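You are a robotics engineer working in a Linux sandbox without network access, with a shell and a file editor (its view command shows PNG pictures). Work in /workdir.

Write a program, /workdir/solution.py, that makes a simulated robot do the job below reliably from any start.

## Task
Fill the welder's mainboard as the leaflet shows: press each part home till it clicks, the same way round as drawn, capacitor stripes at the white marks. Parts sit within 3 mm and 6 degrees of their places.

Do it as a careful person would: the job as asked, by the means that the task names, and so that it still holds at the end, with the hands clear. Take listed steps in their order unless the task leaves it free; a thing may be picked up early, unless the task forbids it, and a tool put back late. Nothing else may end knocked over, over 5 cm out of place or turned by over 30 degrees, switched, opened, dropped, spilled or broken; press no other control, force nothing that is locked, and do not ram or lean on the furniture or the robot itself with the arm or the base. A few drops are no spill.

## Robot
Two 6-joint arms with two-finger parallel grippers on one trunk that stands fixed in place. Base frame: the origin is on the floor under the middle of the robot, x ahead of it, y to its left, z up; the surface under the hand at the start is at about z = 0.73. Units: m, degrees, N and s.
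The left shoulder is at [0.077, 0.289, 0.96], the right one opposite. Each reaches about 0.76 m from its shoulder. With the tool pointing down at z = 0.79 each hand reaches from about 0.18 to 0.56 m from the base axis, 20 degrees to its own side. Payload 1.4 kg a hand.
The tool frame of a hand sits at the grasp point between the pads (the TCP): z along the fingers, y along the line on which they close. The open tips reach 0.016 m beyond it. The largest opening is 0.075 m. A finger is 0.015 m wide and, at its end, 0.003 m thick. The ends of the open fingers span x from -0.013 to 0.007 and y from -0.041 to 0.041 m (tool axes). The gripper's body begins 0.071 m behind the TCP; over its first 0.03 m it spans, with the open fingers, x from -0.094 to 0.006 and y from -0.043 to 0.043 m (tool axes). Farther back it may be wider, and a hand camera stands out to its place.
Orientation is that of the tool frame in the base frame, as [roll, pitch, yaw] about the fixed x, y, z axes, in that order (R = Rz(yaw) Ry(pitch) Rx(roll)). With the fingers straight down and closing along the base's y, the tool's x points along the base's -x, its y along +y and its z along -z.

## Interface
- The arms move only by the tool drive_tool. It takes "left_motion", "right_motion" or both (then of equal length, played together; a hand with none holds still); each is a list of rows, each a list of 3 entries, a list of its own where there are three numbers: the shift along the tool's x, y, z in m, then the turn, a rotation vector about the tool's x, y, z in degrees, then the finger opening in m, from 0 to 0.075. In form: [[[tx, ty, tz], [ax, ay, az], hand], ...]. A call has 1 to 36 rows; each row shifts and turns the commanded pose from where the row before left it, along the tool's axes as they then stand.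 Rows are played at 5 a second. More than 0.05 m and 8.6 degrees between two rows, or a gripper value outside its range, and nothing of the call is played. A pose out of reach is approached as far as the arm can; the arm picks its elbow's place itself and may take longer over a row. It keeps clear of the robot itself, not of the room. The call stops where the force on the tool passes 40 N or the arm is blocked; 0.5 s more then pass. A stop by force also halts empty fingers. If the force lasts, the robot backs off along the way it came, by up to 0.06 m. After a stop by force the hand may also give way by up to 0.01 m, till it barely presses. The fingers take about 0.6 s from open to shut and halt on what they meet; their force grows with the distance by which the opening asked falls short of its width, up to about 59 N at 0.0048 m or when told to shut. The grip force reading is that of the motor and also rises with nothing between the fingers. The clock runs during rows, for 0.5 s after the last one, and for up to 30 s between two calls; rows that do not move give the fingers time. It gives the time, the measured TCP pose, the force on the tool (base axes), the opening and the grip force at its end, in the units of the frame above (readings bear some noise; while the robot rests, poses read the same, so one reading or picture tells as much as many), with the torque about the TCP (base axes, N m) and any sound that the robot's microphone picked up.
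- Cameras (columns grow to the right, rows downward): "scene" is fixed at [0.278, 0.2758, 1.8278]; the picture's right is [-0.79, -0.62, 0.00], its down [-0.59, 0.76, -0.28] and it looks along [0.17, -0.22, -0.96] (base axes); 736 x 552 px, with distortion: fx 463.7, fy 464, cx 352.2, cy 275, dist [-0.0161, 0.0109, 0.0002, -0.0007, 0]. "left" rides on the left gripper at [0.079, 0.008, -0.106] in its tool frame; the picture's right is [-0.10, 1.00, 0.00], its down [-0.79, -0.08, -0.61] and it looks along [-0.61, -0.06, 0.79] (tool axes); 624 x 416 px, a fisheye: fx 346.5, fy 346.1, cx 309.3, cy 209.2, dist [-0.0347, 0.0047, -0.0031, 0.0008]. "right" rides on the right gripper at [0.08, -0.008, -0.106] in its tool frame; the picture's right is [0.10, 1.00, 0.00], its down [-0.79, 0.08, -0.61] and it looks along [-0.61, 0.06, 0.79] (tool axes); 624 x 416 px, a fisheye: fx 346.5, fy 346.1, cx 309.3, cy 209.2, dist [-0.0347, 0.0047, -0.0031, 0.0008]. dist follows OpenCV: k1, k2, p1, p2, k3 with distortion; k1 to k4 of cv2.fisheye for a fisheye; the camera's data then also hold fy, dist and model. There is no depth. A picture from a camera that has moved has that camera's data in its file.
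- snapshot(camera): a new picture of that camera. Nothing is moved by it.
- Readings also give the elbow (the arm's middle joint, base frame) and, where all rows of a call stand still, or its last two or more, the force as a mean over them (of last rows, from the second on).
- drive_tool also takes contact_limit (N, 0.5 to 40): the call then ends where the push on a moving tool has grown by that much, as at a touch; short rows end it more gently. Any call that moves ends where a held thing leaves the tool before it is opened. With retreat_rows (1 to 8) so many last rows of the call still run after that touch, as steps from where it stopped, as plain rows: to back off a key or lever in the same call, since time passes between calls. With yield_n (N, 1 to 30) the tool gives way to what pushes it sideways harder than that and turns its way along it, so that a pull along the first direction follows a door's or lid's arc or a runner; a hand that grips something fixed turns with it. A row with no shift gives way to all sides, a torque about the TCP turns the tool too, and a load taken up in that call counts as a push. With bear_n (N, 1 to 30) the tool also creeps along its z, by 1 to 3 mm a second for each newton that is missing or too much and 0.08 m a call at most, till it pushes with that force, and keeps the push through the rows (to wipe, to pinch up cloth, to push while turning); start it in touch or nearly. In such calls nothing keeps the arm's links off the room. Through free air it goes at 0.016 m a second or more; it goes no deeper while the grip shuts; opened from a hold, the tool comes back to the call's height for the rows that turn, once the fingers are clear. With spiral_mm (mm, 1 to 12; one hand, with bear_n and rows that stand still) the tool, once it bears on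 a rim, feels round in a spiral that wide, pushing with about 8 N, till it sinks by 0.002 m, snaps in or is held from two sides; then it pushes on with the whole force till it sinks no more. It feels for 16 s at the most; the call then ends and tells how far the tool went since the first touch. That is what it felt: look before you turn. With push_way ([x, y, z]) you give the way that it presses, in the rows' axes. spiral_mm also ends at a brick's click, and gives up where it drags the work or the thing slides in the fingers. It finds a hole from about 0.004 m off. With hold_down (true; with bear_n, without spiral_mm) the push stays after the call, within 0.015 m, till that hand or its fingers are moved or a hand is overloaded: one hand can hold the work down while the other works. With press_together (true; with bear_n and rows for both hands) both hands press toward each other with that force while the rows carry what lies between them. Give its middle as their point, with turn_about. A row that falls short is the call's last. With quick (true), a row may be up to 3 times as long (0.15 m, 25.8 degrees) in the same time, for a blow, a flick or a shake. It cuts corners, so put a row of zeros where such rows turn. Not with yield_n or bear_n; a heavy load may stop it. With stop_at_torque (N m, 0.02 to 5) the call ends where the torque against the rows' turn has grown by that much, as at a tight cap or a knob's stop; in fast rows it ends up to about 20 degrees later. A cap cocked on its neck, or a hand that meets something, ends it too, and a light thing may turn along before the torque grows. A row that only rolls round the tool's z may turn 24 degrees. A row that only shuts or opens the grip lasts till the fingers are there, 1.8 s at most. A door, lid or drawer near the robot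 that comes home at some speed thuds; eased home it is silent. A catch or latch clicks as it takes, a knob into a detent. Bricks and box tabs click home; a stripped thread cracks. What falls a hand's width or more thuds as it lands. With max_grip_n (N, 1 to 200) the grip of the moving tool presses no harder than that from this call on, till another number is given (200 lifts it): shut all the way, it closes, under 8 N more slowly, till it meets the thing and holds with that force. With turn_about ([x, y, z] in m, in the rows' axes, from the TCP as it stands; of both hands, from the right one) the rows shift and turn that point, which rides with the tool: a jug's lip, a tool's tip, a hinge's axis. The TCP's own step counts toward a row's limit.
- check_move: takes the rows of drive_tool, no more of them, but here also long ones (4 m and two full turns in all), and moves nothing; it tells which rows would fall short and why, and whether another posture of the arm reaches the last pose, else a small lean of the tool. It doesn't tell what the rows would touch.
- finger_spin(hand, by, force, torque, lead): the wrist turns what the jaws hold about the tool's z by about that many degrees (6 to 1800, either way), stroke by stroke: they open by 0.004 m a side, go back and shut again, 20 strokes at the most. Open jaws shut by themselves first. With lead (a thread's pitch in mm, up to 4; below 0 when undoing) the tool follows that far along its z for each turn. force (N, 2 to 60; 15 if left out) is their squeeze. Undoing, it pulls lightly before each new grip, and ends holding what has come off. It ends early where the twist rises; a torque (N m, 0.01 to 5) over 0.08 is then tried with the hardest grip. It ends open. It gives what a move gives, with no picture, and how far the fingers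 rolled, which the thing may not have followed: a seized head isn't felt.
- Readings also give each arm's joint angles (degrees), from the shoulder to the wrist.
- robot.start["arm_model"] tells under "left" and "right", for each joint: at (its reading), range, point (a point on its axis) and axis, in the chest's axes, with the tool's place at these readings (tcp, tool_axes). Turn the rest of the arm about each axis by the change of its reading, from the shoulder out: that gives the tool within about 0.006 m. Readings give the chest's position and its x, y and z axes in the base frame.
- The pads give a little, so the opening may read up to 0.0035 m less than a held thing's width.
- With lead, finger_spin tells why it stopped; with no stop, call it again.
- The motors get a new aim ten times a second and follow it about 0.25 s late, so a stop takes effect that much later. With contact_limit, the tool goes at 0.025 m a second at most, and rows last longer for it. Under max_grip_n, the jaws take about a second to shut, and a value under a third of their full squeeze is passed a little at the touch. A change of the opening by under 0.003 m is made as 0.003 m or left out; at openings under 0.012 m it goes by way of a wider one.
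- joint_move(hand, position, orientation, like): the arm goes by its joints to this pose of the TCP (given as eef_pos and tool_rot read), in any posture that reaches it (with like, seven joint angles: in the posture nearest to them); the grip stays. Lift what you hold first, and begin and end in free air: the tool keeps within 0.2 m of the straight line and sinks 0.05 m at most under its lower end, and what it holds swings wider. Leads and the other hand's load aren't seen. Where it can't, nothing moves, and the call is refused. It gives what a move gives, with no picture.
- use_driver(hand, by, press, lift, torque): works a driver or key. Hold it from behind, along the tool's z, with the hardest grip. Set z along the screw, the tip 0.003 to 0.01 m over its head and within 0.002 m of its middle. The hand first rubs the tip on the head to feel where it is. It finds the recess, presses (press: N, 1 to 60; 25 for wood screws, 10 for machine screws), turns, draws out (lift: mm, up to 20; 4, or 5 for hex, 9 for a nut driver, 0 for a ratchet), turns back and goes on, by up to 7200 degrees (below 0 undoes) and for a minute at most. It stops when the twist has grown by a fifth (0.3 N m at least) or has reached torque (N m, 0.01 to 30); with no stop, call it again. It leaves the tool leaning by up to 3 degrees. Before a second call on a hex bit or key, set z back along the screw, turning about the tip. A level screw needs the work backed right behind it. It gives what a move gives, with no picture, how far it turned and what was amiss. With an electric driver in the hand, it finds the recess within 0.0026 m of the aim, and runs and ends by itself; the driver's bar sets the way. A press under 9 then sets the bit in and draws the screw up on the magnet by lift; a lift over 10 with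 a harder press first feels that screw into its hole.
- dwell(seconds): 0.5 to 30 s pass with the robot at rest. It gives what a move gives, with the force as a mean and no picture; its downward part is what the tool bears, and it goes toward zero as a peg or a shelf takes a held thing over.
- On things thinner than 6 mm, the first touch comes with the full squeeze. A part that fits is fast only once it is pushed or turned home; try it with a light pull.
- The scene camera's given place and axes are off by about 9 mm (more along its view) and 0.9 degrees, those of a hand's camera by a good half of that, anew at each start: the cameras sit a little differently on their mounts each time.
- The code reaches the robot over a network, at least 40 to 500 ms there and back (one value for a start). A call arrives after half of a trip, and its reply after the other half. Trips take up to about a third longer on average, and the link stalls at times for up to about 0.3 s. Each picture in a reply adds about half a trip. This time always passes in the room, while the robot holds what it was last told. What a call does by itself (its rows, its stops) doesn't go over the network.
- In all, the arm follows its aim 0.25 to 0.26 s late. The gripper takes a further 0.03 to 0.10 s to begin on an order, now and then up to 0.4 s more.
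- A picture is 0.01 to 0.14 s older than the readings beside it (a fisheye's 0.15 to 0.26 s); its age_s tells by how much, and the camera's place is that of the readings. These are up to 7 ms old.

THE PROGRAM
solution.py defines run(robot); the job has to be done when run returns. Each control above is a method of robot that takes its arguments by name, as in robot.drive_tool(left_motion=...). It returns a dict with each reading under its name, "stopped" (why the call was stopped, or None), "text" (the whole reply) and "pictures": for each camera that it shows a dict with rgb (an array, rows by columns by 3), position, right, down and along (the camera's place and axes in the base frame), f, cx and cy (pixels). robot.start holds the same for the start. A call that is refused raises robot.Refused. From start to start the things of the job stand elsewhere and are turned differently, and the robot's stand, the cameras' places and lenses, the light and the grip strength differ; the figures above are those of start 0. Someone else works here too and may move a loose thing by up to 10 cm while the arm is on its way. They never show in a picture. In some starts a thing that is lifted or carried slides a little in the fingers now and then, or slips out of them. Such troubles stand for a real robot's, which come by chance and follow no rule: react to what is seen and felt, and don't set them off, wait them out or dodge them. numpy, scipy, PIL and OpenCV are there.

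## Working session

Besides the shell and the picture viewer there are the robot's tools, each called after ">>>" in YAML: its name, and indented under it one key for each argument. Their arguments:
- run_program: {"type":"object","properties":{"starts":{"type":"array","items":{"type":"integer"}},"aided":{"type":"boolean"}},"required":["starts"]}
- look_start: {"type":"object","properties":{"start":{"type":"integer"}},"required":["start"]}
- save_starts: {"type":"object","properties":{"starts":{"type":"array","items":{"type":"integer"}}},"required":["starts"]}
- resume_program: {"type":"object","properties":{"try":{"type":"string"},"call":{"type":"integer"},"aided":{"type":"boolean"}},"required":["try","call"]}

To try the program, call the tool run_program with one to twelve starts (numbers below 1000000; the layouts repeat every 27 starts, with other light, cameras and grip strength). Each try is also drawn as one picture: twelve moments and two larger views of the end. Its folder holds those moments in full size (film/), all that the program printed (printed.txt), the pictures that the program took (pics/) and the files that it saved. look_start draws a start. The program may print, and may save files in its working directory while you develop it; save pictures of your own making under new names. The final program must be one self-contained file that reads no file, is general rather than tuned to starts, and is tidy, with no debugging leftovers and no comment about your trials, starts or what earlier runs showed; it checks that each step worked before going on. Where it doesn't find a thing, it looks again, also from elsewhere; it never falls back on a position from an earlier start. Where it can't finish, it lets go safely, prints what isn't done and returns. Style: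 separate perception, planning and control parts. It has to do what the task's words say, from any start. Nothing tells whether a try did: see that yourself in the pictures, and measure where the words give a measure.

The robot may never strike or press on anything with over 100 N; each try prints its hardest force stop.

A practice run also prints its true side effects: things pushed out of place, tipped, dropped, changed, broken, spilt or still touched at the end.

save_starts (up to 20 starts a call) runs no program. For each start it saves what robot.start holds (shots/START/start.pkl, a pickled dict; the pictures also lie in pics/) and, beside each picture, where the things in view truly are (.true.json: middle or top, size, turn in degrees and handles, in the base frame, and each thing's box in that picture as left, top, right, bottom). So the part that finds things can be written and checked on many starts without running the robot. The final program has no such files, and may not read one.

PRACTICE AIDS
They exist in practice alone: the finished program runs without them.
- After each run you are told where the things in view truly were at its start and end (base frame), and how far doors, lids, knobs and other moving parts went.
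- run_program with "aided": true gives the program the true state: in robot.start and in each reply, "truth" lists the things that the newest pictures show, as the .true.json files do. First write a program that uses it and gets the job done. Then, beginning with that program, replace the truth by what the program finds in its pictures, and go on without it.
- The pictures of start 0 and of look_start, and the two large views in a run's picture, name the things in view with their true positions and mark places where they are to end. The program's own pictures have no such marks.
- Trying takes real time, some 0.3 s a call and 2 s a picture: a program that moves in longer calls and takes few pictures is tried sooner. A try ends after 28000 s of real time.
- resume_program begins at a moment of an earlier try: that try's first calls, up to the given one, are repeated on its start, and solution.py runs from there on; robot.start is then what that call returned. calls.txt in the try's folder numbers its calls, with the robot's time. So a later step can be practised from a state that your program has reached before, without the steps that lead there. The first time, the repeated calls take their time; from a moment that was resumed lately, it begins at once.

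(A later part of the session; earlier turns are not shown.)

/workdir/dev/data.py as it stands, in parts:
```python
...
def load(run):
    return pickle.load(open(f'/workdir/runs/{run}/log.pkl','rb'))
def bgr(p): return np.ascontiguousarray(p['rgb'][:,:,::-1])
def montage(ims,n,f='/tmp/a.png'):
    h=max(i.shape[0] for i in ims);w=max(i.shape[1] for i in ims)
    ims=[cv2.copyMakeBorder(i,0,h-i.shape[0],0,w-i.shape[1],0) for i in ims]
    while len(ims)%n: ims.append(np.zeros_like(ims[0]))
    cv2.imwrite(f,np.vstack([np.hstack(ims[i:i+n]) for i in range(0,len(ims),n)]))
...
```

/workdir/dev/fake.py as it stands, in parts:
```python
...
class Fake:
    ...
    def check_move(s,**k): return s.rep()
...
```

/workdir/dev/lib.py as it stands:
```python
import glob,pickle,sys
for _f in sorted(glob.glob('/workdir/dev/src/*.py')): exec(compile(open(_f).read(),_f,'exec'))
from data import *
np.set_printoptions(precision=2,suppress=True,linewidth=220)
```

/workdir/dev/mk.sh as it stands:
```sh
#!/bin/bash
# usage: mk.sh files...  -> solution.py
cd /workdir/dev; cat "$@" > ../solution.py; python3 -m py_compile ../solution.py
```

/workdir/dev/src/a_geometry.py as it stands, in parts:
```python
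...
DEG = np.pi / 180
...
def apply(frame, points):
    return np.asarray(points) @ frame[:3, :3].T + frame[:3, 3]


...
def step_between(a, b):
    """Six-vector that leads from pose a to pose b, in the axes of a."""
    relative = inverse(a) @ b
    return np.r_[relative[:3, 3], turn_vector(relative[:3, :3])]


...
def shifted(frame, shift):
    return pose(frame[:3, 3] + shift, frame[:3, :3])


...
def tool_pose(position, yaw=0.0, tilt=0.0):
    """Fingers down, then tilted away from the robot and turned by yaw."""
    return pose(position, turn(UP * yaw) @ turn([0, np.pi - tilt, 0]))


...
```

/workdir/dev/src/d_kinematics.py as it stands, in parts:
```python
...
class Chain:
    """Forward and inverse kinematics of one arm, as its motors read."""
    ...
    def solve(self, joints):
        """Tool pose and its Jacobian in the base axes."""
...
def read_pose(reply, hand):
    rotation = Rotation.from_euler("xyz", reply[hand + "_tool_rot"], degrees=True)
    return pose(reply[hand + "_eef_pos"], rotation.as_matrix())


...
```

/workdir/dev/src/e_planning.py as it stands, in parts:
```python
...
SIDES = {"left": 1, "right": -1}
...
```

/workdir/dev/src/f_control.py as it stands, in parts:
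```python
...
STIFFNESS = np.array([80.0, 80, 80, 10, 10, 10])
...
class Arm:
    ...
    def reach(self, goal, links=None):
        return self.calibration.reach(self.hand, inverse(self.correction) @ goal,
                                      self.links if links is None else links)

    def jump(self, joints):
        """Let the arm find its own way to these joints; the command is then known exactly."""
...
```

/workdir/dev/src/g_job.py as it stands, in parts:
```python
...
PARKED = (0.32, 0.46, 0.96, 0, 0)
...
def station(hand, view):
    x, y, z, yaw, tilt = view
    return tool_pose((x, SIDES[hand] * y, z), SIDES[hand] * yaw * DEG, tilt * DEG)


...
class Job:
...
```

View /tmp/a.png

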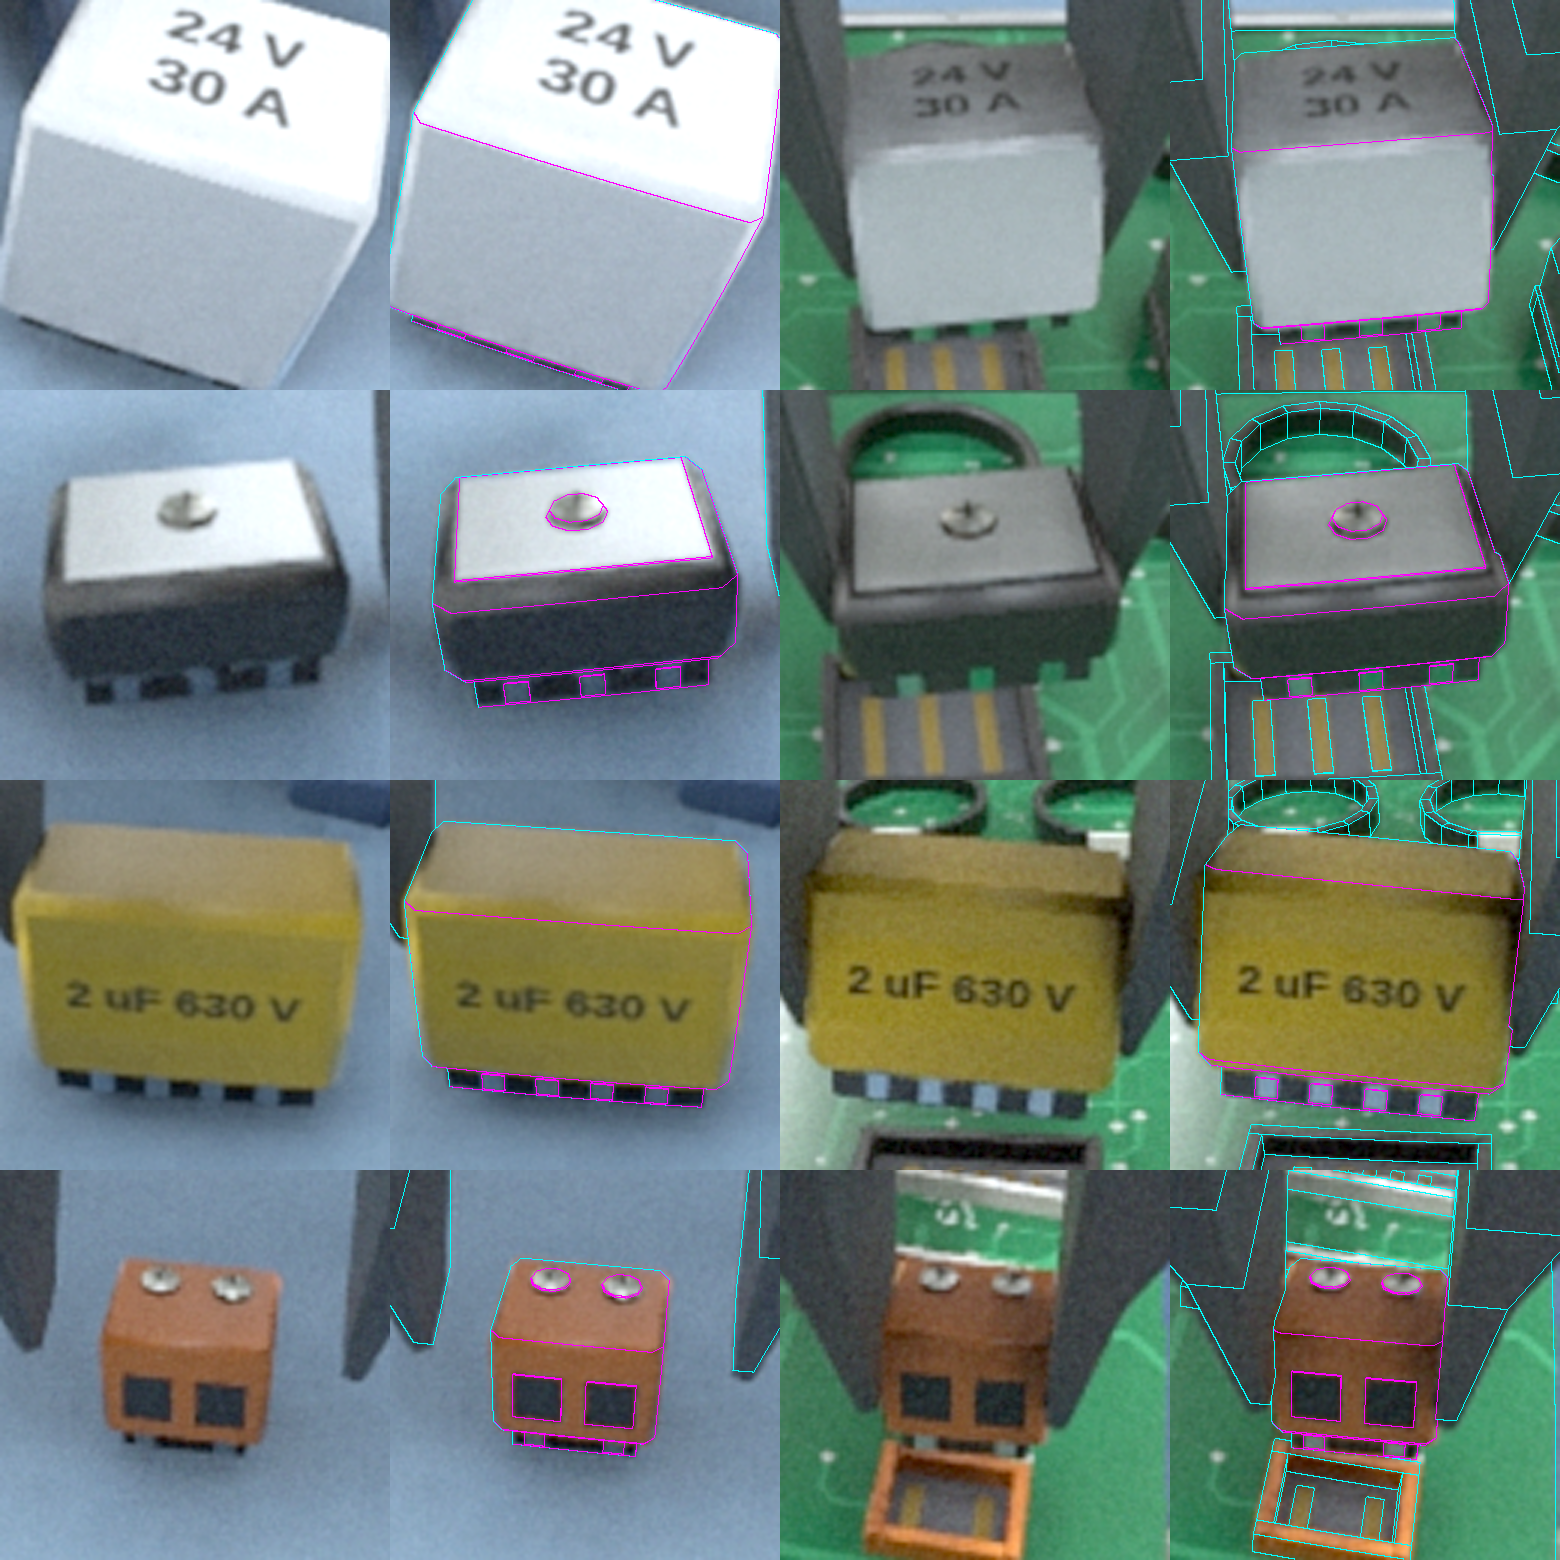

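```bash
cd /workdir/runs; grep -v -E "hover|look|down|steered|shut" 011_start0/printed.txt | cut -c1-90 | sed -n 22,100p; echo; grep -v -E "hover|look|down|steered|shut" 011_start4/printed.txt | cut -c1-90 | grep -A9 -E "^(C5|C6|Q1|Q2|G1|G2|L1|T1) right"
```

```text
F2 no plan
F1 F2 left tilt 20
   aim0 [ 2.6 -0.1  8.3] [ 3.7  3.1 -0.1] (np.float32(0.82), np.float32(0.77))   
   touch [ 1.6 -2.8  2. ] [ 2.9  3.3 -0.2] (np.float32(0.81), np.float32(0.78))   
   swept [-0.6  0.6 -1. ] [ 3.4  3.8 -0.5] (np.float32(0.82), np.float32(0.8))   
   press8 [-0.7 -0.5 -0.4] [-0.1  0.5 -0.5] (np.float32(0.82), np.float32(0.8))   
   press13 [ 0.7 -1.5 -1.9] [ 0.1  0.3 -0.6] (np.float32(0.82), np.float32(0.8))   
   press19 [ 0.5 -3.7 -3.5] [-0.2  0.3 -0.6] (np.float32(0.82), np.float32(0.8))   
   relaxed [-0.3  0.6  0.1] [ 0.5  0.3 -0.3] (np.float32(0.82), np.float32(0.76))   
   aim2 [2.9 0.7 7. ] [4.  3.2 0. ] (np.float32(0.82), np.float32(0.84))   
   touch [ 1.9 -1.9  1.8] [ 3.   3.4 -0.2] (np.float32(0.82), np.float32(0.77))   
   swept [-0.8  0.6 -1.1] [ 3.4  4.2 -0.6] (np.float32(0.82), np.float32(0.78))   
   press8 [-0.5 -0.8 -0.6] [ 0.1  0.4 -0.4] (np.float32(0.82), np.float32(0.78))   
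   press13 [ 0.7 -1.7 -2. ] [ 0.1  0.2 -0.5] (np.float32(0.82), np.float32(0.78))   
   press19 [ 0.9 -2.7 -3.1] [ 0.   0.1 -0.5] (np.float32(0.82), np.float32(0.78))   
   relaxed [-0.2  0.6  0.1] [ 0.6  0.2 -0.3] (np.float32(0.82), np.float32(0.76))   
   aim2 [ 2.9 -0.2  5.8] [ 3.8  3.2 -0. ] (np.float32(0.83), np.float32(0.78))   
   touch [ 1.9 -1.8  1.5] [ 3.3  3.5 -0. ] (np.float32(0.81), np.float32(0.77))   
   swept [-0.7  0.5 -1.3] [ 3.5  4.1 -0.5] (np.float32(0.81), np.float32(0.79))   
   press8 [-0.3 -0.4 -0.6] [ 0.   0.4 -0.5] (np.float32(0.81), np.float32(0.79))   
   press13 [ 0.9 -1.5 -1.5] [-0.2  0.3 -0.6] (np.float32(0.81), np.float32(0.79))   
   press19 [ 1.  -3.7 -3.3] [-0.3  0.3 -0.6] (np.float32(0.81), np.float32(0.79))   
   relaxed [-0.2  0.5  0.1] [ 0.5  0.3 -0.3] (np.float32(0.82), np.float32(0.76))   
F1 F2 RESULT False 2
D1 left tilt 20
   aim1 [ 3.8 -0.2  8.2] [-6.  -4.3  0.2] (np.float32(0.81), np.float32(0.78))   
   touch [ 2.1 -2.2  1.3] [-6.9 -3.9  0.2] (np.float32(0.8), np.float32(0.75))   
   swept [-0.3  0.2  0.3] [-6.4 -4.1  0.2] (np.float32(0.8), np.float32(0.72))   
   press8 [-0.  -0.1  1.6] [0.7 0.1 0.2] (np.float32(0.8), np.float32(0.72))   
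   press13 [ 1.2 -2.3 -1.5] [-0.4 -0.3  0. ] (np.float32(0.8), np.float32(0.72))   
   press19 [ 0.5 -5.3 -5.9] [-1.2 -0.1 -0.1] (np.float32(0.8), np.float32(0.72)) SNAP  
   relaxed [-1.1 -3.2  2.3] [-1.  -0.2  0.2] (np.float32(0.82), np.float32(0.64))   
D1 RESULT True 0
K2 left tilt 20
   aim0 [ 3.9 -1.5  8. ] [-7.9 -5.5 -0.5] (np.float32(0.77), np.float32(0.91))   
   touch [ 3.3 -2.8  3.8] [-8.1 -5.2 -0.1] (np.float32(0.76), np.float32(0.88))   
   swept [ 0.1 -1.9  1. ] [-8.9 -5.3 -0.4] (np.float32(0.69), np.float32(0.91))   
   press8 [ 0.3 -2.3  2.8] [ 1.5 -0.3  0.1] (np.float32(0.69), np.float32(0.91))   
   press13 [ 1.6 -4.7 -0.4] [-0.9 -0.2 -0.1] (np.float32(0.69), np.float32(0.91))   
   press19 [ 1.2 -6.8 -2.9] [-0.5 -0.4 -0.1] (np.float32(0.69), np.float32(0.91))   
   relaxed [-0.5 -2.   3. ] [0.8 0.6 0.6] (np.float32(0.79), np.float32(0.87))   
   aim0 [ 2.9 -0.4 11. ] [-6.7 -5.8  0.1] (np.float32(0.77), np.float32(0.89))   
   touch [ 1.9 -2.7  3.6] [-7.8 -5.3  0. ] (np.float32(0.76), np.float32(0.88))   
   swept [-0.1 -1.6  0.9] [-7.9 -5.8 -0.6] (np.float32(0.67), np.float32(0.91))   
   press8 [ 0.1 -2.3  2.2] [ 1.  -0.2 -0.1] (np.float32(0.67), np.float32(0.91))   
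   press13 [ 1.6 -4.6 -0.6] [-0.6 -0.  -0.2] (np.float32(0.67), np.float32(0.91))   
   press19 [ 0.9 -7.5 -4.5] [-0.7 -0.1 -0.1] (np.float32(0.67), np.float32(0.91)) SNAP  
   relaxed [-0.3 -2.   1.5] [-0.2  1.5  0.5] (np.float32(0.79), np.float32(0.91))   
K2 RESULT True 1
K1 left tilt 30
   aim1 [ 3.7  0.5 10.8] [-6.5 -5.8 -0.3] (np.float32(0.78), np.float32(0.92))   
   touch [ 3.  -2.5  3.2] [-7.1 -6.1 -0.4] (np.float32(0.76), np.float32(0.89))   
   swept [-0.3 -0.8  1.7] [-6.9 -5.4  0.3] (np.float32(0.75), np.float32(0.9))   
   press8 [ 0.  -1.8  1.5] [ 0.7 -0.2  0.3] (np.float32(0.75), np.float32(0.9))   
   press13 [ 1.5 -4.  -1.7] [-0.7 -0.1  0.1] (np.float32(0.75), np.float32(0.9))   
   press19 [ 0.6 -8.6 -6.3] [-1.1 -0.1 -0. ] (np.float32(0.75), np.float32(0.9)) SNAP  
   relaxed [0.9 3.3 1.7] [13.8  1.1  1.3] (np.float32(0.72), np.float32(0.86))   
K1 RESULT True 0
C4 left tilt 40
   aim2 [-0.6 -2.6  8.7] [-5.1  0.5  0.2] (np.float32(0.82), np.float32(0.86))   
   touch [-0.1 -4.5  5.4] [-5.4  0.7 -0.4] (np.float32(0.82), np.float32(0.87))   
   swept [-0.2 -0.1  4.4] [-5.6  0.6 -0.9] (np.float32(0.81), np.float32(0.85))   
   press8 [-0.8 -1.3  3.5] [ 1.  -0.8 -0.1] (np.float32(0.81), np.float32(0.85))   
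   press13 [-1.1 -5.  -2.3] [-0.9  0.1 -0.3] (np.float32(0.81), np.float32(0.85))   
   press19 [-0.7 -0.9  0.5] [ 1.  -0.7 -0.1] (np.float32(0.81), np.float32(0.85)) SNAP  st
   relaxed [-1.1 -0.8  1.1] [ 0.9 -0.9  0.6] (np.float32(0.75), np.float32(0.86))   
C4 RESULT True 0
C3 left tilt 35
   aim4 [ 1.5 -3.2  7.3] [-5.3  0.4 -0.2] (np.float32(0.78), np.float32(0.92))   
   touch [-0.4 -3.8  4.6] [-5.8  0.7 -0. ] (np.float32(0.79), np.float32(0.91))   
   swept [0.7 1.2 3.7] [-4.9  0.2 -1. ] (np.float32(0.78), np.float32(0.92))   
   press8 [ 1.4 -0.2  3.6] [ 1.2 -0.9 -0.5] (np.float32(0.78), np.float32(0.92))   
   press13 [-0.4 -3.1 -1.6] [-0.8 -0.1 -0.2] (np.float32(0.78), np.float32(0.92))   
   press19 [0.1 1.  0.6] [ 1.  -0.7  0. ] (np.float32(0.78), np.float32(0.92)) SNAP  stopp
   relaxed [-0.7 -0.4  0.1] [-0.  -0.4  0.8] (np.float32(0.74), np.float32(0.88))   
C3 RESULT True 0
C2 left tilt 30
   aim3 [ 0.4 -2.6 10. ] [-5.6  0.3 -0.2] (np.float32(0.81), np.float32(0.93))   
   touch [ 1.  -3.7  4. ] [-5.8  0.1 -0.5] (np.float32(0.82), np.float32(0.92))   

C6 right tilt 20
  !! None clock: 354.6
left_eef_pos: [0.3201, 0.4658, 0.9546]
left_tool_rot: [179.9, -0.7, 180.0]
left_force: [-4.0, -3.3, -1.3]
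left_ft_torque: [-0.05, -0.11, 0.03]
left_opening: 0.0484
left_finger_force: 0.0

   aim4 [-6.9  1.9 16.3] [-6.6  3.8 -0. ] (np.float32(0.65), np.float32(0.79))   
--
Q1 right tilt 30
   aim2 [ 1.1 -0.2 25.9] [ 8.7  7.1 -0.2] (np.float32(0.56), np.float32(0.51))   
   touch [ 2.3 -3.1 21.6] [8.8 6.  0.1] (np.float32(0.46), np.float32(0.46))   
   swept [-12.4  11.3  26.8] [20.3  8.9 -3. ] (np.float32(0.54), np.float32(0.93))   
   press8 [  1.9 -35.9  17.5] [-6.2  0.9  0.4] (np.float32(0.54), np.float32(0.93))   
   press13 [  6.  -41.4  -0.9] [-0.9 -0.2 -0.2] (np.float32(0.54), np.float32(0.93))   
   press19 [  6.8 -42.2  -2.6] [ 0.1  0.5 -0.4] (np.float32(0.54), np.float32(0.93))   
   relaxed [  5.9 -38.9  -0.8] [ 1.1  0.3 -1.2] (np.float32(0.62), np.float32(0.89))   
   aim2 [ 1.3 -1.6 26.1] [ 9.1  7.9 -0.1] (np.float32(0.68), np.float32(0.62))   
   touch [ 5.2 -6.3 20. ] [15.   6.8  1.4] (np.float32(0.56), np.float32(0.65))   
--
Q2 right tilt 25
   aim2 [ 2.3 -1.8 25.2] [ 8.6  7.4 -0.3] (np.float32(0.66), np.float32(0.68))   
   touch [ 3.8 -4.8 19.2] [ 5.5  6.4 -1. ] (np.float32(0.56), np.float32(0.58))   
   swept [-1.6 -5.1 19.1] [5.3 7.8 0.5] (np.float32(0.58), np.float32(0.59))   
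   press8 [-0.8 -6.3 17.5] [0.6 0.1 0.4] (np.float32(0.58), np.float32(0.59))   
   press13 [ 0.2 -7.3 15.7] [-0.4 -0.4  0.3] (np.float32(0.58), np.float32(0.59))   
   press19 [  1.7 -11.8  11.4] [-0.7 -0.8  0.5] (np.float32(0.58), np.float32(0.59))   
   relaxed [-0.5 -4.7 17.1] [ 0.9 -0.3 -0.6] (np.float32(0.58), np.float32(0.54))   
   aim3 [ 0.8 -0.7 26.2] [ 8.2  7.7 -0. ] (np.float32(0.55), np.float32(0.64))   
   touch [  3.3 -11.   20.5] [-5.4  7.6 -0.5] (np.float32(0.54), np.float32(0.63))   
--
G1 right tilt 25
   aim4 [-2.1 -1.   8. ] [-7.5  2.2 -0.2] (np.float32(0.64), np.float32(0.78))   
   touch [-1.2  0.8  1.6] [-2.8  4.8  1. ] (np.float32(0.64), np.float32(0.92))   
   swept [-0.6  0.6  1.7] [-2.5  4.7  0.8] (np.float32(0.62), np.float32(0.91))   
   press8 [-1.  -0.6  0.9] [ 0.2 -0.2  0.3] (np.float32(0.62), np.float32(0.91)) SNAP  
   relaxed [-2.  -1.5 -0.4] [-2.9 -0.9 -0.8] (np.float32(0.5), np.float32(0.91))   
G1 RESULT True 0
G2 no plan
L1 right tilt 35
   aim4 [  5.4 -24.8  -4.2] [-9.4  4.5 -0. ] (np.float32(0.58), np.float32(0.42))   
   touch [ -0.1 -12.5  43.1] [-12.4   5.8   1.4] (np.float32(0.5), np.float32(0.67))   
   swept [ 35.7 -13.4   4.2] [-15.6   1.   -1.2] (np.float32(0.36), np.float32(0.58))   
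  !! None clock: 723.7
left_eef_pos: [0.3207, 0.4694, 0.954]
left_tool_rot: [179.9, -1.4, 179.7]
left_force: [-0.2, -0.2, -0.3]
left_ft_torque: [0.03, 0.01, 0.0]
left_opening: 0.0484
--
T1 right tilt 35
   aim2 [-4.6 -1.3  8.3] [-4.5  4.2  0.1] (np.float32(0.4), np.float32(0.87))   
   touch [-0.6 -6.   2.6] [-5.8  3.9 -1.4] (np.float32(0.39), np.float32(0.87))   
   swept [ 0.2 -3.   2.6] [-5.2  3.7 -0.8] (np.float32(0.38), np.float32(0.86))   
   press8 [ 6.3 -1.5  5.7] [ 1.7 -0.3 -1.3] (np.float32(0.38), np.float32(0.86))   
   press13 [ 8.5 -4.7  1.4] [-0.5 -0.2 -0.8] (np.float32(0.38), np.float32(0.86))   
   press19 [ 7.6 -6.6  1.1] [-0.2  0.5 -0. ] (np.float32(0.38), np.float32(0.86))   
   relaxed [ 6.8 -0.8  5.3] [1.  1.3 0.1] (np.float32(0.31), np.float32(0.88))   
   aim3 [-2.5 -3.1  6.8] [-4.3  3.1 -0.3] (np.float32(0.42), np.float32(0.88))   
   touch [-1.3 -6.   2.7] [-5.4  2.8 -0.8] (np.float32(0.39), np.float32(0.88))   
```

```bash
cd /workdir/dev; python3 - <<'E'
from data import *
ims=[]
for s in (2,5,9,13):
    st=pickle.load(open(f'../shots/{s}/start.pkl','rb')); im=bgr(st['pictures']['scene'])
    M=cv2.getRotationMatrix2D((368,276),38,1.45); ims.append(cv2.warpAffine(im,M+[[0,0,30],[0,0,0]],(800,552),flags=cv2.INTER_CUBIC))
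montage(ims,2)
E
ls ../shots/2 ../shots/2/pics; python3 -c "
import json;d=json.load(open([f for f in __import__('glob').glob('/workdir/shots/2/pics/*scene*.true.json')][0]));print(str(d)[:1500])"
```

```text
../shots/2:
pics
start.pkl

../shots/2/pics:
000_left.json
000_left.png
000_left.true.json
000_right.json
000_right.png
000_right.true.json
000_scene.json
000_scene.png
000_scene.true.json
{'time_s': 0.0, 'things': [{'name': 'bus capacitor', 'centre': [0.629, 0.289, 0.755], 'size': [0.035, 0.035, 0.05], 'yaw': -72.0, 'tilt': 0, 'foot_top_z': [0.73, 0.78], 'box': [186, 315, 207, 343]}, {'name': 'bus capacitor', 'centre': [0.541, 0.323, 0.755], 'size': [0.035, 0.035, 0.05], 'yaw': -106.0, 'tilt': 0, 'foot_top_z': [0.73, 0.78], 'box': [205, 352, 227, 380]}, {'name': 'bus capacitor', 'centre': [0.604, 0.411, 0.755], 'size': [0.035, 0.035, 0.05], 'yaw': -69.0, 'tilt': 0, 'foot_top_z': [0.73, 0.78], 'box': [147, 366, 171, 394]}, {'name': 'bus capacitor', 'centre': [0.484, 0.394, 0.755], 'size': [0.035, 0.035, 0.05], 'yaw': -74.0, 'tilt': 0, 'foot_top_z': [0.73, 0.78], 'box': [198, 396, 221, 425]}, {'name': 'mains choke', 'centre': [0.634, -0.33, 0.753], 'size': [0.037, 0.022, 0.046], 'yaw': -116.0, 'tilt': 0, 'foot_top_z': [0.73, 0.775], 'box': [377, 148, 394, 166]}, {'name': 'plug-in relay', 'centre': [0.408, 0.16, 0.747], 'size': [0.03, 0.024, 0.034], 'yaw': -83.0, 'tilt': 0, 'foot_top_z': [0.73, 0.764], 'box': [314, 337, 333, 360]}, {'name': 'plug-in relay', 'centre': [0.601, 0.229, 0.747], 'size': [0.03, 0.024, 0.034], 'yaw': -82.0, 'tilt': 0, 'foot_top_z': [0.73, 0.764], 'box': [219, 308, 239, 330]}, {'name': 'diode bridge', 'centre': [0.331, 0.31, 0.739], 'size': [0.034, 0.028, 0.019], 'yaw': -56.0, 'tilt': 0, 'foot_top_z': [0.73, 0.749], 'box': [294, 419, 312, 439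]}, {'name': 'clip-on heat sink', 'centre': [0.393, -0.128, 0.748], 'size': [0.032, 0.02, 0.036], 
```

View /tmp/a.png

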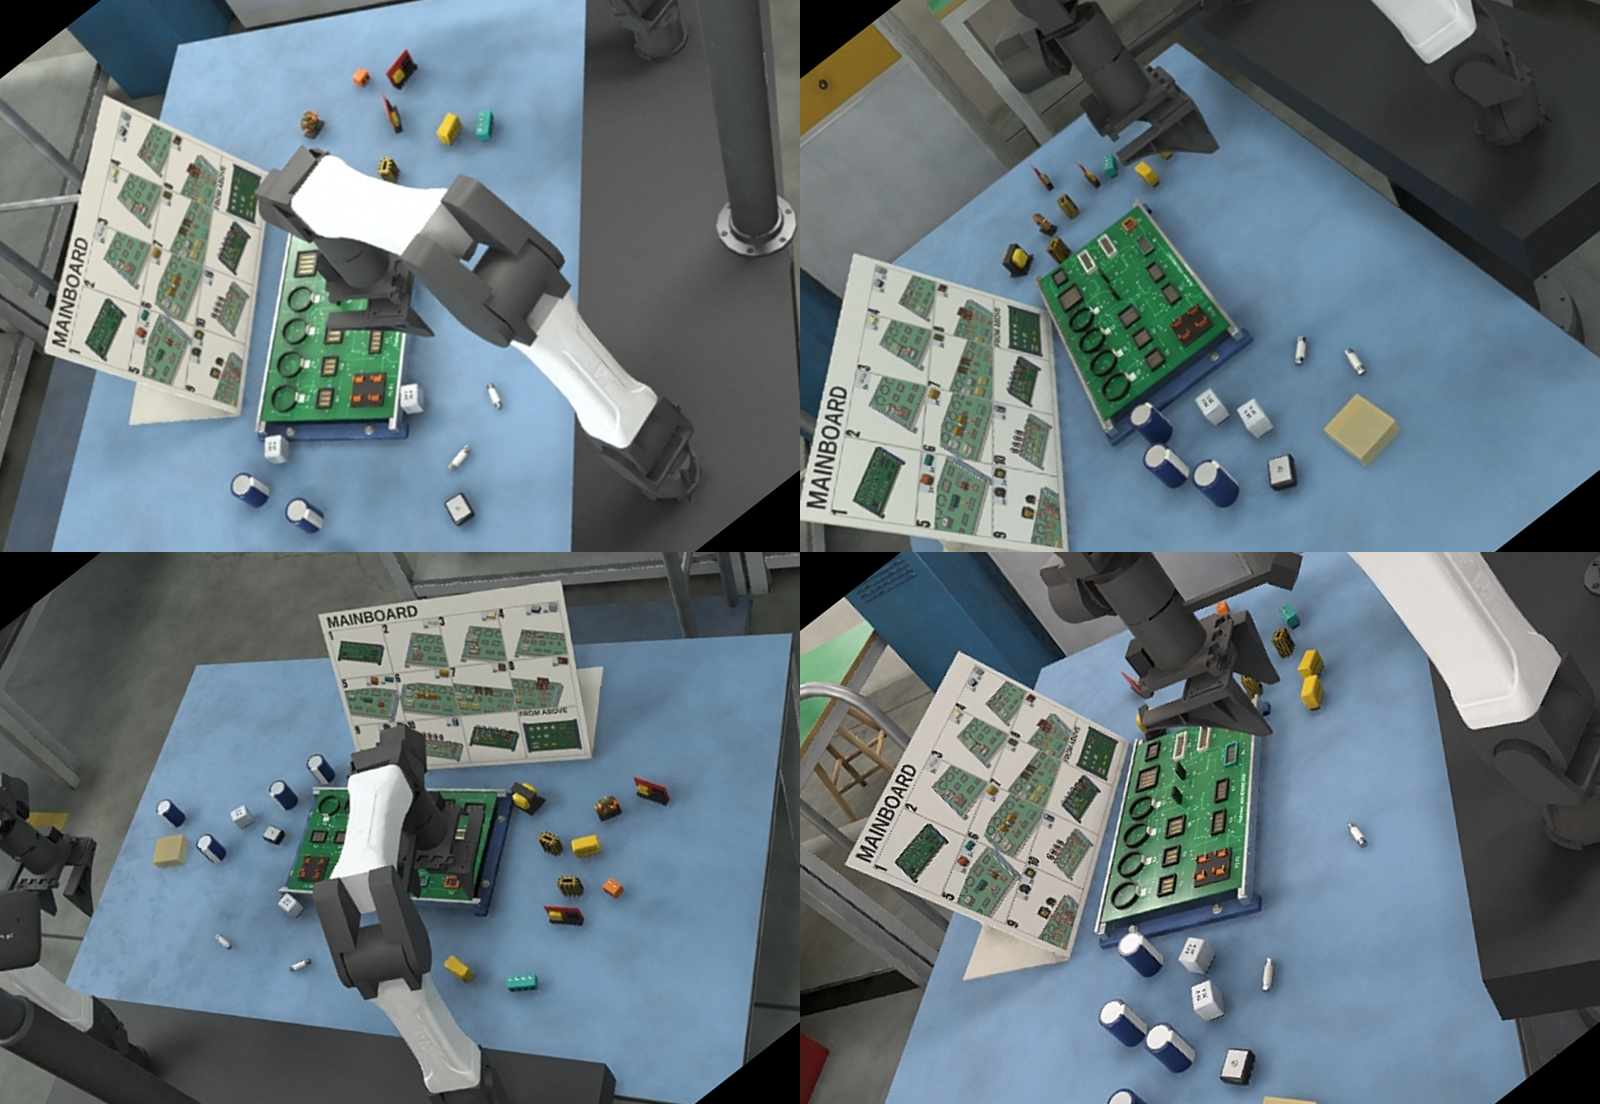

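```bash
cd /workdir/dev; python3 - <<'E'
from lib import *
import re,collections
C=collections.Counter()
for run in [f'{r}_start{s}' for r in ('010','011') for s in (0,1,3,4)]:
    st,L=load(run)
    for t,n,k in L:
        if t=='call':
            lines=[l for l in k['reply']['text'].split('\n') if not re.match(r'(clock|left_|right_|chest)',l)]
            for l in lines: C[(k['name'],re.sub(r'-?\d+\.?\d*','#',l)[:330])]+=1
for k,v in C.most_common(): print(v,k)
for h in SIDES: print(np.degrees(Chain(st,h).limits))
E
```

```text
1076 ('drive_tool', "right joints allow a turn about the tool's z of: [#, #]")
950 ('drive_tool', 'stops so far: #')
813 ('drive_tool', "left joints allow a turn about the tool's z of: [#, #]")
680 ('snapshot', 'taken')
281 ('drive_tool', 'stops so far: #, the hardest at # N')
53 ('joint_move', 'stops so far: #')
53 ('dwell', 'stops so far: #')
33 ('drive_tool', 'stopped in row # (right hand): the arm was blocked; the commanded pose is now the measured one')
25 ('drive_tool', 'stopped in row # (left hand): the arm was blocked; the commanded pose is now the measured one')
19 ('drive_tool', 'heard: snap')
16 ('drive_tool', 'stopped in row # (right hand): the arm was blocked (hand on something outside); the commanded pose is now the measured one')
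15 ('joint_move', 'stops so far: #, the hardest at # N')
15 ('dwell', 'stops so far: #, the hardest at # N')
14 ('drive_tool', "right hand out of reach, approached as far as the arm can: row # (row #: the arm would meet the robot's body; short by # m and # degrees)")
7 ('drive_tool', 'stopped in row # (left hand): the force on the tool passed its limit at # N (the readings are from after the stop); the commanded pose is now the measured one')
6 ('drive_tool', 'stopped in row # (right hand): the force on the tool passed its limit at # N (the readings are from after the stop); the commanded pose is now the measured one')
5 ('drive_tool', 'stopped in row # (left hand): the arm was blocked (hand on something outside); the commanded pose is now the measured one')
5 ('drive_tool', 'heard: pop')
4 ('drive_tool', 'left hand out of reach, approached as far as the arm can: row # (row #: joint # at its end (# is at the shoulder); short by # m and # degrees)')
3 ('drive_tool', "left hand out of reach, approached as far as the arm can: row # (row #: the arm would meet the robot's body; short by # m and # degrees)")
2 ('drive_tool', 'right hand out of reach, approached as far as the arm can: row # (row #: joint # at its end (# is at the shoulder); short by # m and # degrees)')
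1 ('drive_tool', 'heard: thud')
1 ('drive_tool', "right hand out of reach, approached as far as the arm can: row # (row #: the arm can't take that pose from this posture; short by # m and # degrees)")
[[-148.  -88.   25.  -88.    2. -118.]
 [ 173.  118.  175.   88.  178.  118.]]
[[-148.  -88.   25.  -88.    2. -118.]
 [ 173.  118.  175.   88.  178.  118.]]
```

```bash
cd /workdir/dev; python3 - <<'E'
from lib import *
import re
res=[]
for run in [f'{r}_start{s}' for r in ('010','011') for s in (0,1,3,4)]:
    st,L=load(run); ch={h:Chain(st,h) for h in SIDES}; last=None; clean={h:True for h in SIDES}
    for t,n,k in L:
        if t=='call' and k['name']!='snapshot':
            last=k['reply']
            m=re.search(r"(left|right) hand out of reach.*",last['text'])
            if m: h=m[1]; T=read_pose(last,h); print(run,n,h,T[:3,3],np.round(last[h+'_tool_rot']),'cam',apply(T,[.08,0,-.106]),'wrist',apply(T,[0,0,-.17]),m[0][60:].replace('the arm',''))
            if 'commanded pose' in last['text'] or m: clean['left' if 'left_motion' in k['args'] else 'right']=False
            if k['name']=='joint_move': clean[k['args']['hand']]=True
        if t=='view' and last and clean[k['hand']]:
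            h=k['hand']; J=ch[h].solve(k['joints'])[1]; W=np.r_[last[h+'_force'],last[h+'_ft_torque']]
            res.append(np.r_[k['command']-k['joints'],-J.T@W/STIFFNESS]/DEG)
res=np.array(res); print(len(res))
for j in range(6):
    p=np.polyfit(res[:,6+j],res[:,j],1); print(j,p,np.std(res[:,j]-np.polyval(p,res[:,6+j])),np.std(res[:,j]-res[:,6+j]))
E
```

```text
011_start1 265 left [0.56 0.08 0.79] [-172.   16.  149.] cam [0.48 0.14 0.87] wrist [0.53 0.12 0.95] w 19 (row 19: joint 4 at its end (1 is at the shoulder); short by 0.006 m and 2.0 degrees)
011_start1 282 left [0.55 0.1  0.78] [-177.   10.  143.] cam [0.47 0.16 0.87] wrist [0.53 0.12 0.95] w 8 (row 8: joint 4 at its end (1 is at the shoulder); short by 0.01 m and 3.0 degrees)
011_start1 284 left [0.36 0.17 0.76] [177.  28. 140.] cam [0.26 0.24 0.82] wrist [0.29 0.22 0.91] w 9 (row 9:  would meet the robot's body; short by 0.02 m and 0.0 degrees)
011_start1 287 left [0.43 0.12 0.89] [-176.   -7.  144.] cam [0.38 0.17 1.  ] wrist [0.46 0.12 1.05] w 7 (row 7: joint 4 at its end (1 is at the shoulder); short by 0.017 m and 4.0 degrees)
011_start1 292 left [0.19 0.24 0.75] [-174.  -12.  145.] cam [0.15 0.28 0.87] wrist [0.23 0.23 0.92] w 9 (row 9:  would meet the robot's body; short by 0.036 m and 0.0 degrees)
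011_start1 305 left [0.39 0.15 0.79] [-176.  -28.  154.] cam [0.37 0.16 0.93] wrist [0.47 0.12 0.94] w 33 (row 33: joint 4 at its end (1 is at the shoulder); short by 0.005 m and 0.0 degrees)
011_start3 511 right [ 0.57 -0.16  0.78] [-175.   12. -179.] cam [ 0.47 -0.15  0.86] wrist [ 0.54 -0.14  0.94] ow 1 (row 1: joint 3 at its end (1 is at the shoulder); short by 0.01 m and 0.0 degrees)
011_start3 512 right [ 0.58 -0.16  0.78] [-175.   13. -179.] cam [ 0.47 -0.15  0.87] wrist [ 0.54 -0.14  0.95] ow 1 (row 1: joint 3 at its end (1 is at the shoulder); short by 0.019 m and 1.0 degrees)
011_start3 529 right [ 0.24 -0.36  0.82] [-176.   26. -174.] cam [ 0.12 -0.36  0.89] wrist [ 0.16 -0.35  0.98] ow 17 (row 17:  would meet the robot's body; short by 0.012 m and 0.0 degrees)
011_start4 165 left [0.41 0.13 0.79] [178.  71. 175.] cam [0.28 0.14 0.75] wrist [0.25 0.14 0.84] w 4 (row 4:  would meet the robot's body; short by 0.006 m and 1.0 degrees)
011_start4 203 right [0.48 0.02 0.82] [174.   7. 178.] cam [0.39 0.01 0.92] wrist [0.46 0.   0.99] ow 1 (row 1:  can't take that pose from this posture; short by 0.008 m and 1.0 degrees)
011_start4 214 right [ 0.3  -0.14  0.75] [-178.   16.  179.] cam [ 0.19 -0.14  0.83] wrist [ 0.25 -0.13  0.92] ow 7 (row 7:  would meet the robot's body; short by 0.033 m and 1.0 degrees)
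011_start4 217 right [ 0.3  -0.14  0.75] [-178.   16.  179.] cam [ 0.19 -0.14  0.83] wrist [ 0.25 -0.13  0.92] ow 1 (row 1:  would meet the robot's body; short by 0.004 m and 1.0 degrees)
011_start4 220 right [ 0.3  -0.14  0.75] [-178.   16.  179.] cam [ 0.19 -0.14  0.83] wrist [ 0.25 -0.13  0.92] ow 1 (row 1:  would meet the robot's body; short by 0.008 m and 1.0 degrees)
011_start4 225 right [ 0.3  -0.14  0.75] [-178.   16.  179.] cam [ 0.19 -0.14  0.83] wrist [ 0.25 -0.13  0.92] ow 1 (row 1:  would meet the robot's body; short by 0.007 m and 2.0 degrees)
011_start4 229 right [ 0.3  -0.14  0.75] [-178.   16.  179.] cam [ 0.19 -0.14  0.83] wrist [ 0.25 -0.13  0.92] ow 1 (row 1:  would meet the robot's body; short by 0.007 m and 2.0 degrees)
011_start4 232 right [ 0.3  -0.14  0.75] [-178.   16.  179.] cam [ 0.19 -0.14  0.83] wrist [ 0.25 -0.13  0.92] ow 1 (row 1:  would meet the robot's body; short by 0.008 m and 3.0 degrees)
011_start4 235 right [ 0.3  -0.14  0.75] [-178.   16.  179.] cam [ 0.19 -0.13  0.83] wrist [ 0.25 -0.13  0.92] ow 1 (row 1:  would meet the robot's body; short by 0.007 m and 2.0 degrees)
011_start4 238 right [ 0.3  -0.14  0.75] [-178.   16.  179.] cam [ 0.19 -0.14  0.83] wrist [ 0.25 -0.13  0.92] ow 1 (row 1:  would meet the robot's body; short by 0.008 m and 3.0 degrees)
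011_start4 241 right [ 0.3  -0.14  0.75] [-178.   16.  179.] cam [ 0.19 -0.13  0.83] wrist [ 0.25 -0.13  0.92] ow 1 (row 1:  would meet the robot's body; short by 0.007 m and 2.0 degrees)
011_start4 251 right [ 0.28 -0.17  0.76] [-178.    6.  179.] cam [ 0.19 -0.17  0.85] wrist [ 0.26 -0.16  0.93] ow 6 (row 6:  would meet the robot's body; short by 0.007 m and 1.0 degrees)
011_start4 434 right [ 0.3  -0.24  0.76] [178.  18. 177.] cam [ 0.19 -0.24  0.84] wrist [ 0.25 -0.24  0.92] ow 8 (row 8:  would meet the robot's body; short by 0.043 m and 0.0 degrees)
011_start4 437 right [ 0.3  -0.24  0.76] [177.  18. 177.] cam [ 0.19 -0.24  0.84] wrist [ 0.25 -0.24  0.92] ow 1 (row 1:  would meet the robot's body; short by 0.004 m and 2.0 degrees)
011_start4 440 right [ 0.3  -0.24  0.76] [177.  18. 177.] cam [ 0.19 -0.24  0.84] wrist [ 0.25 -0.24  0.92] ow 1 (row 1:  would meet the robot's body; short by 0.008 m and 1.0 degrees)
498
0 [0.88 0.  ] 0.24906022499939265 0.2550308185390832
1 [0.63 0.47] 1.5588993103222393 1.664268307237969
2 [0.6  0.08] 0.7288826452664633 0.9759714000948814
3 [-0.03 -0.35] 1.5389287179327584 9.19885040706442
4 [ 0.63 -0.01] 0.8620242708634275 1.0091568731071519
5 [ 0.58 -0.07] 0.5889874725419453 0.7077530204048211
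```

```bash
cd /workdir/dev; cat > exp6.py <<'E'


def run(robot):
    import re,pickle
    job=Job(robot); out=[]
    for hand,arm in job.arms.items(): arm.jump(arm.reach(station(hand, PARKED))[0])
    hand='right'; arm=job.arms[hand]
    for y in (0.1,0,-0.1,-0.2,-0.3,-0.4,-0.5):
        for z in (0.75,0.85):
            for tilt in (-20,0,20,40):
                for yaw in (-45,0,45):
                    a=tool_pose((0.45,y,z),yaw*DEG,tilt*DEG); rows=[]; cur=arm.aim
                    for g in [a]+[shifted(a,[-0.02*k,0,0]) for k in range(1,14)]:
                        s=step_between(cur,g); rows.append([s[:3].tolist(),np.degrees(s[3:]).tolist(),0.05]); cur=g
                    try: t=robot.check_move(right_motion=rows)['text']
                    except robot.Refused as e: t='REF '+str(e)
                    out.append((y,z,tilt,yaw,t))
    pickle.dump(out,open('cm.pkl','wb')); print(out[50])
E
./mk.sh src/*.py exp6.py
```

```text
(no output)
```

>>> run_program:
  starts: [0]
  aided: true

```text
start 0: the program ran to its end; ended at 26 s after 172 calls; force stops 0; side effects: none; picture: runs/012_start0/film.png
truly, at the start (base frame, m): bus capacitor middle [0.546, 0.264, 0.755], turned -77.0 degrees; bus capacitor middle [0.67, 0.212, 0.755], turned -53.0 degrees; bus capacitor middle [0.564, 0.36, 0.755], turned -100.0 degrees; bus capacitor middle [0.558, 0.471, 0.755], turned -115.0 degrees; auxiliary transformer middle [0.532, -0.234, 0.751], turned -78.0 degrees; mains choke middle [0.661, -0.194, 0.753], turned -91.0 degrees; plug-in relay middle [0.398, 0.205, 0.747], turned -120.0 degrees; plug-in relay middle [0.368, 0.284, 0.747], turned -96.0 degrees; diode bridge middle [0.462, 0.386, 0.739], turned -110.0 degrees;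 clip-on heat sink middle [0.402, -0.161, 0.748], turned -86.0 degrees; clip-on heat sink middle [0.418, -0.315, 0.748], turned -100.0 degrees; gate driver card middle [0.368, -0.359, 0.752], turned -54.0 degrees; gate driver card middle [0.579, -0.382, 0.752], turned -83.0 degrees; board fuse middle [0.465, 0.319, 0.735], turned -112.0 degrees; board fuse middle [0.44, 0.242, 0.735], turned -84.0 degrees; fuse cover middle [0.422, 0.464, 0.742], turned -81.0 degrees
truly, at the end (base frame, m): bus capacitor middle [0.546, 0.264, 0.755], turned -77.0 degrees; bus capacitor middle [0.67, 0.212, 0.755], turned -53.0 degrees; bus capacitor middle [0.564, 0.36, 0.755], turned -100.0 degrees; bus capacitor middle [0.558, 0.471, 0.755], turned -115.0 degrees; auxiliary transformer middle [0.532, -0.234, 0.751], turned -78.0 degrees; mains choke middle [0.661, -0.194, 0.753], turned -91.0 degrees; plug-in relay middle [0.398, 0.205, 0.747], turned -120.0 degrees; plug-in relay middle [0.368, 0.284, 0.747], turned -96.0 degrees; diode bridge middle [0.462, 0.386, 0.739], turned -110.0 degrees; clip-on heat sink middle [0.402, -0.161, 0.748], turned -86.0 degrees; clip-on heat sink middle [0.418, -0.315, 0.748], turned -100.0 degrees; gate driver card middle [0.368, -0.359, 0.752], turned -54.0 degrees; gate driver card middle [0.579, -0.382, 0.752], turned -83.0 degrees; board fuse middle [0.465, 0.319, 0.735], turned -112.0 degrees; board fuse middle [0.44, 0.242, 0.735], turned -84.0 degrees; fuse cover middle [0.422, 0.464, 0.742], turned -81.0 degrees
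(-0.1, 0.75, -20, 45, 'right hand would fall short: row 1, 2, 14 (row 1: joint 4 at its end (1 is at the shoulder); short by 0.031 m and 3.0 degrees; no clear posture reaches the last pose from here; it does with the tool turned by [-11.0, 11.0, 0.0] degrees about the base axes)')
```

```bash
cd /workdir/dev; python3 - <<'E'
from lib import *
import re
D=pickle.load(open('../runs/012_start0/cm.pkl','rb')); R={}
for y,z,tilt,yaw,t in D:
    m=re.search(r'short: row ([\d, ]+)',t); rows=[int(x) for x in m[1].split(',')] if m else []
    k=15
    while k-1 in rows: k-=1
    x=0.45-0.02*(k-1)  # first failing x
    why='body' if 'body' in t else 'j' if 'joint' in t else ''
    T=tool_pose((x+.01,y,z),yaw*DEG,tilt*DEG)
    R.setdefault((z,tilt,yaw),[]).append(f"{x+.01:.2f}/{apply(T,[.08,0,-.106])[0]:.2f}/{apply(T,[0,0,-.17])[0]:.2f}{why[:1] or ' '}" if k<15 else ' '*15)
print('y 0.1..-0.5   x/cam x/wrist x')
for k,v in R.items(): print(str(k).ljust(17),' '.join(v))
print(max((t for *_,t in D),key=len))
E
```

```text
y 0.1..-0.5   x/cam x/wrist x
(0.75, -20, -45)  0.20/0.17/0.24  0.20/0.17/0.24b 0.20/0.17/0.24b 0.20/0.17/0.24b 0.20/0.17/0.24b                                
(0.75, -20, 0)                                                                                                                   
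(0.75, -20, 45)   0.46/0.43/0.50j 0.20/0.17/0.24j 0.20/0.17/0.24j 0.20/0.17/0.24b 0.20/0.17/0.24b 0.20/0.17/0.24b                
(0.75, 0, -45)    0.24/0.18/0.24  0.24/0.18/0.24b 0.24/0.18/0.24b 0.24/0.18/0.24b 0.24/0.18/0.24b 0.24/0.18/0.24b                
(0.75, 0, 0)      0.26/0.18/0.26  0.26/0.18/0.26b 0.26/0.18/0.26b 0.26/0.18/0.26b 0.26/0.18/0.26b 0.26/0.18/0.26b                
(0.75, 0, 45)     0.22/0.16/0.22  0.22/0.16/0.22b 0.22/0.16/0.22b 0.22/0.16/0.22b 0.22/0.16/0.22b 0.20/0.14/0.20b                
(0.75, 20, -45)   0.28/0.20/0.24  0.28/0.20/0.24b 0.28/0.20/0.24b 0.28/0.20/0.24b 0.28/0.20/0.24b 0.28/0.20/0.24b 0.28/0.20/0.24b
(0.75, 20, 0)     0.30/0.19/0.24b 0.30/0.19/0.24b 0.30/0.19/0.24b 0.30/0.19/0.24b 0.30/0.19/0.24b 0.30/0.19/0.24b                
(0.75, 20, 45)    0.26/0.18/0.22b 0.26/0.18/0.22b 0.26/0.18/0.22b 0.26/0.18/0.22b 0.26/0.18/0.22b 0.22/0.14/0.18b                
(0.75, 40, -45)   0.30/0.21/0.22  0.28/0.19/0.20b 0.28/0.19/0.20b 0.28/0.19/0.20b 0.28/0.19/0.20b 0.28/0.19/0.20b 0.28/0.19/0.20b
(0.75, 40, 0)     0.32/0.19/0.21b 0.32/0.19/0.21b 0.32/0.19/0.21b 0.32/0.19/0.21b 0.32/0.19/0.21b 0.32/0.19/0.21b                
(0.75, 40, 45)    0.28/0.19/0.20b 0.28/0.19/0.20b 0.28/0.19/0.20b 0.28/0.19/0.20b 0.28/0.19/0.20b 0.24/0.15/0.16b 0.22/0.13/0.14j
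(0.85, -20, -45)  0.20/0.17/0.24j 0.20/0.17/0.24b 0.20/0.17/0.24b 0.20/0.17/0.24b 0.20/0.17/0.24b 0.20/0.17/0.24j                
(0.85, -20, 0)                                                                                                                   
(0.85, -20, 45)   0.46/0.43/0.50j 0.20/0.17/0.24j 0.20/0.17/0.24j 0.20/0.17/0.24j 0.20/0.17/0.24b 0.20/0.17/0.24b                
(0.85, 0, -45)    0.20/0.14/0.20j 0.20/0.14/0.20b 0.20/0.14/0.20b 0.20/0.14/0.20b 0.20/0.14/0.20b 0.20/0.14/0.20b                
(0.85, 0, 0)                                                                      0.22/0.14/0.22b                                
(0.85, 0, 45)     0.20/0.14/0.20j 0.20/0.14/0.20j 0.20/0.14/0.20b 0.20/0.14/0.20b 0.20/0.14/0.20b 0.20/0.14/0.20b                
(0.85, 20, -45)   0.20/0.12/0.16j 0.20/0.12/0.16b 0.20/0.12/0.16b 0.20/0.12/0.16b 0.20/0.12/0.16b 0.22/0.14/0.18b                
(0.85, 20, 0)                                                                     0.26/0.15/0.20b                                
(0.85, 20, 45)    0.20/0.12/0.16b 0.20/0.12/0.16b 0.20/0.12/0.16b 0.22/0.14/0.18b 0.20/0.12/0.16b 0.20/0.12/0.16b                
(0.85, 40, -45)   0.46/0.37/0.38j 0.26/0.17/0.18j 0.22/0.13/0.14j 0.20/0.11/0.12b 0.20/0.11/0.12b 0.22/0.13/0.14b 0.20/0.11/0.12b
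(0.85, 40, 0)                                                     0.24/0.11/0.13b 0.26/0.13/0.15b 0.22/0.09/0.11b                
(0.85, 40, 45)    0.20/0.11/0.12b 0.20/0.11/0.12b 0.20/0.11/0.12b 0.22/0.13/0.14b 0.20/0.11/0.12b 0.20/0.11/0.12b 0.22/0.13/0.14j
right hand would fall short: row 1, 2, 3, 4, 5, 6, 7, 8, 9, 10, 11, 12, 13, 14 (row 1: joint 4 at its end (1 is at the shoulder); short by 0.182 m and 14.0 degrees; no clear posture reaches the last pose from here; it does with the tool turned by [10.0, 10.0, -5.0] degrees about the base axes)
```

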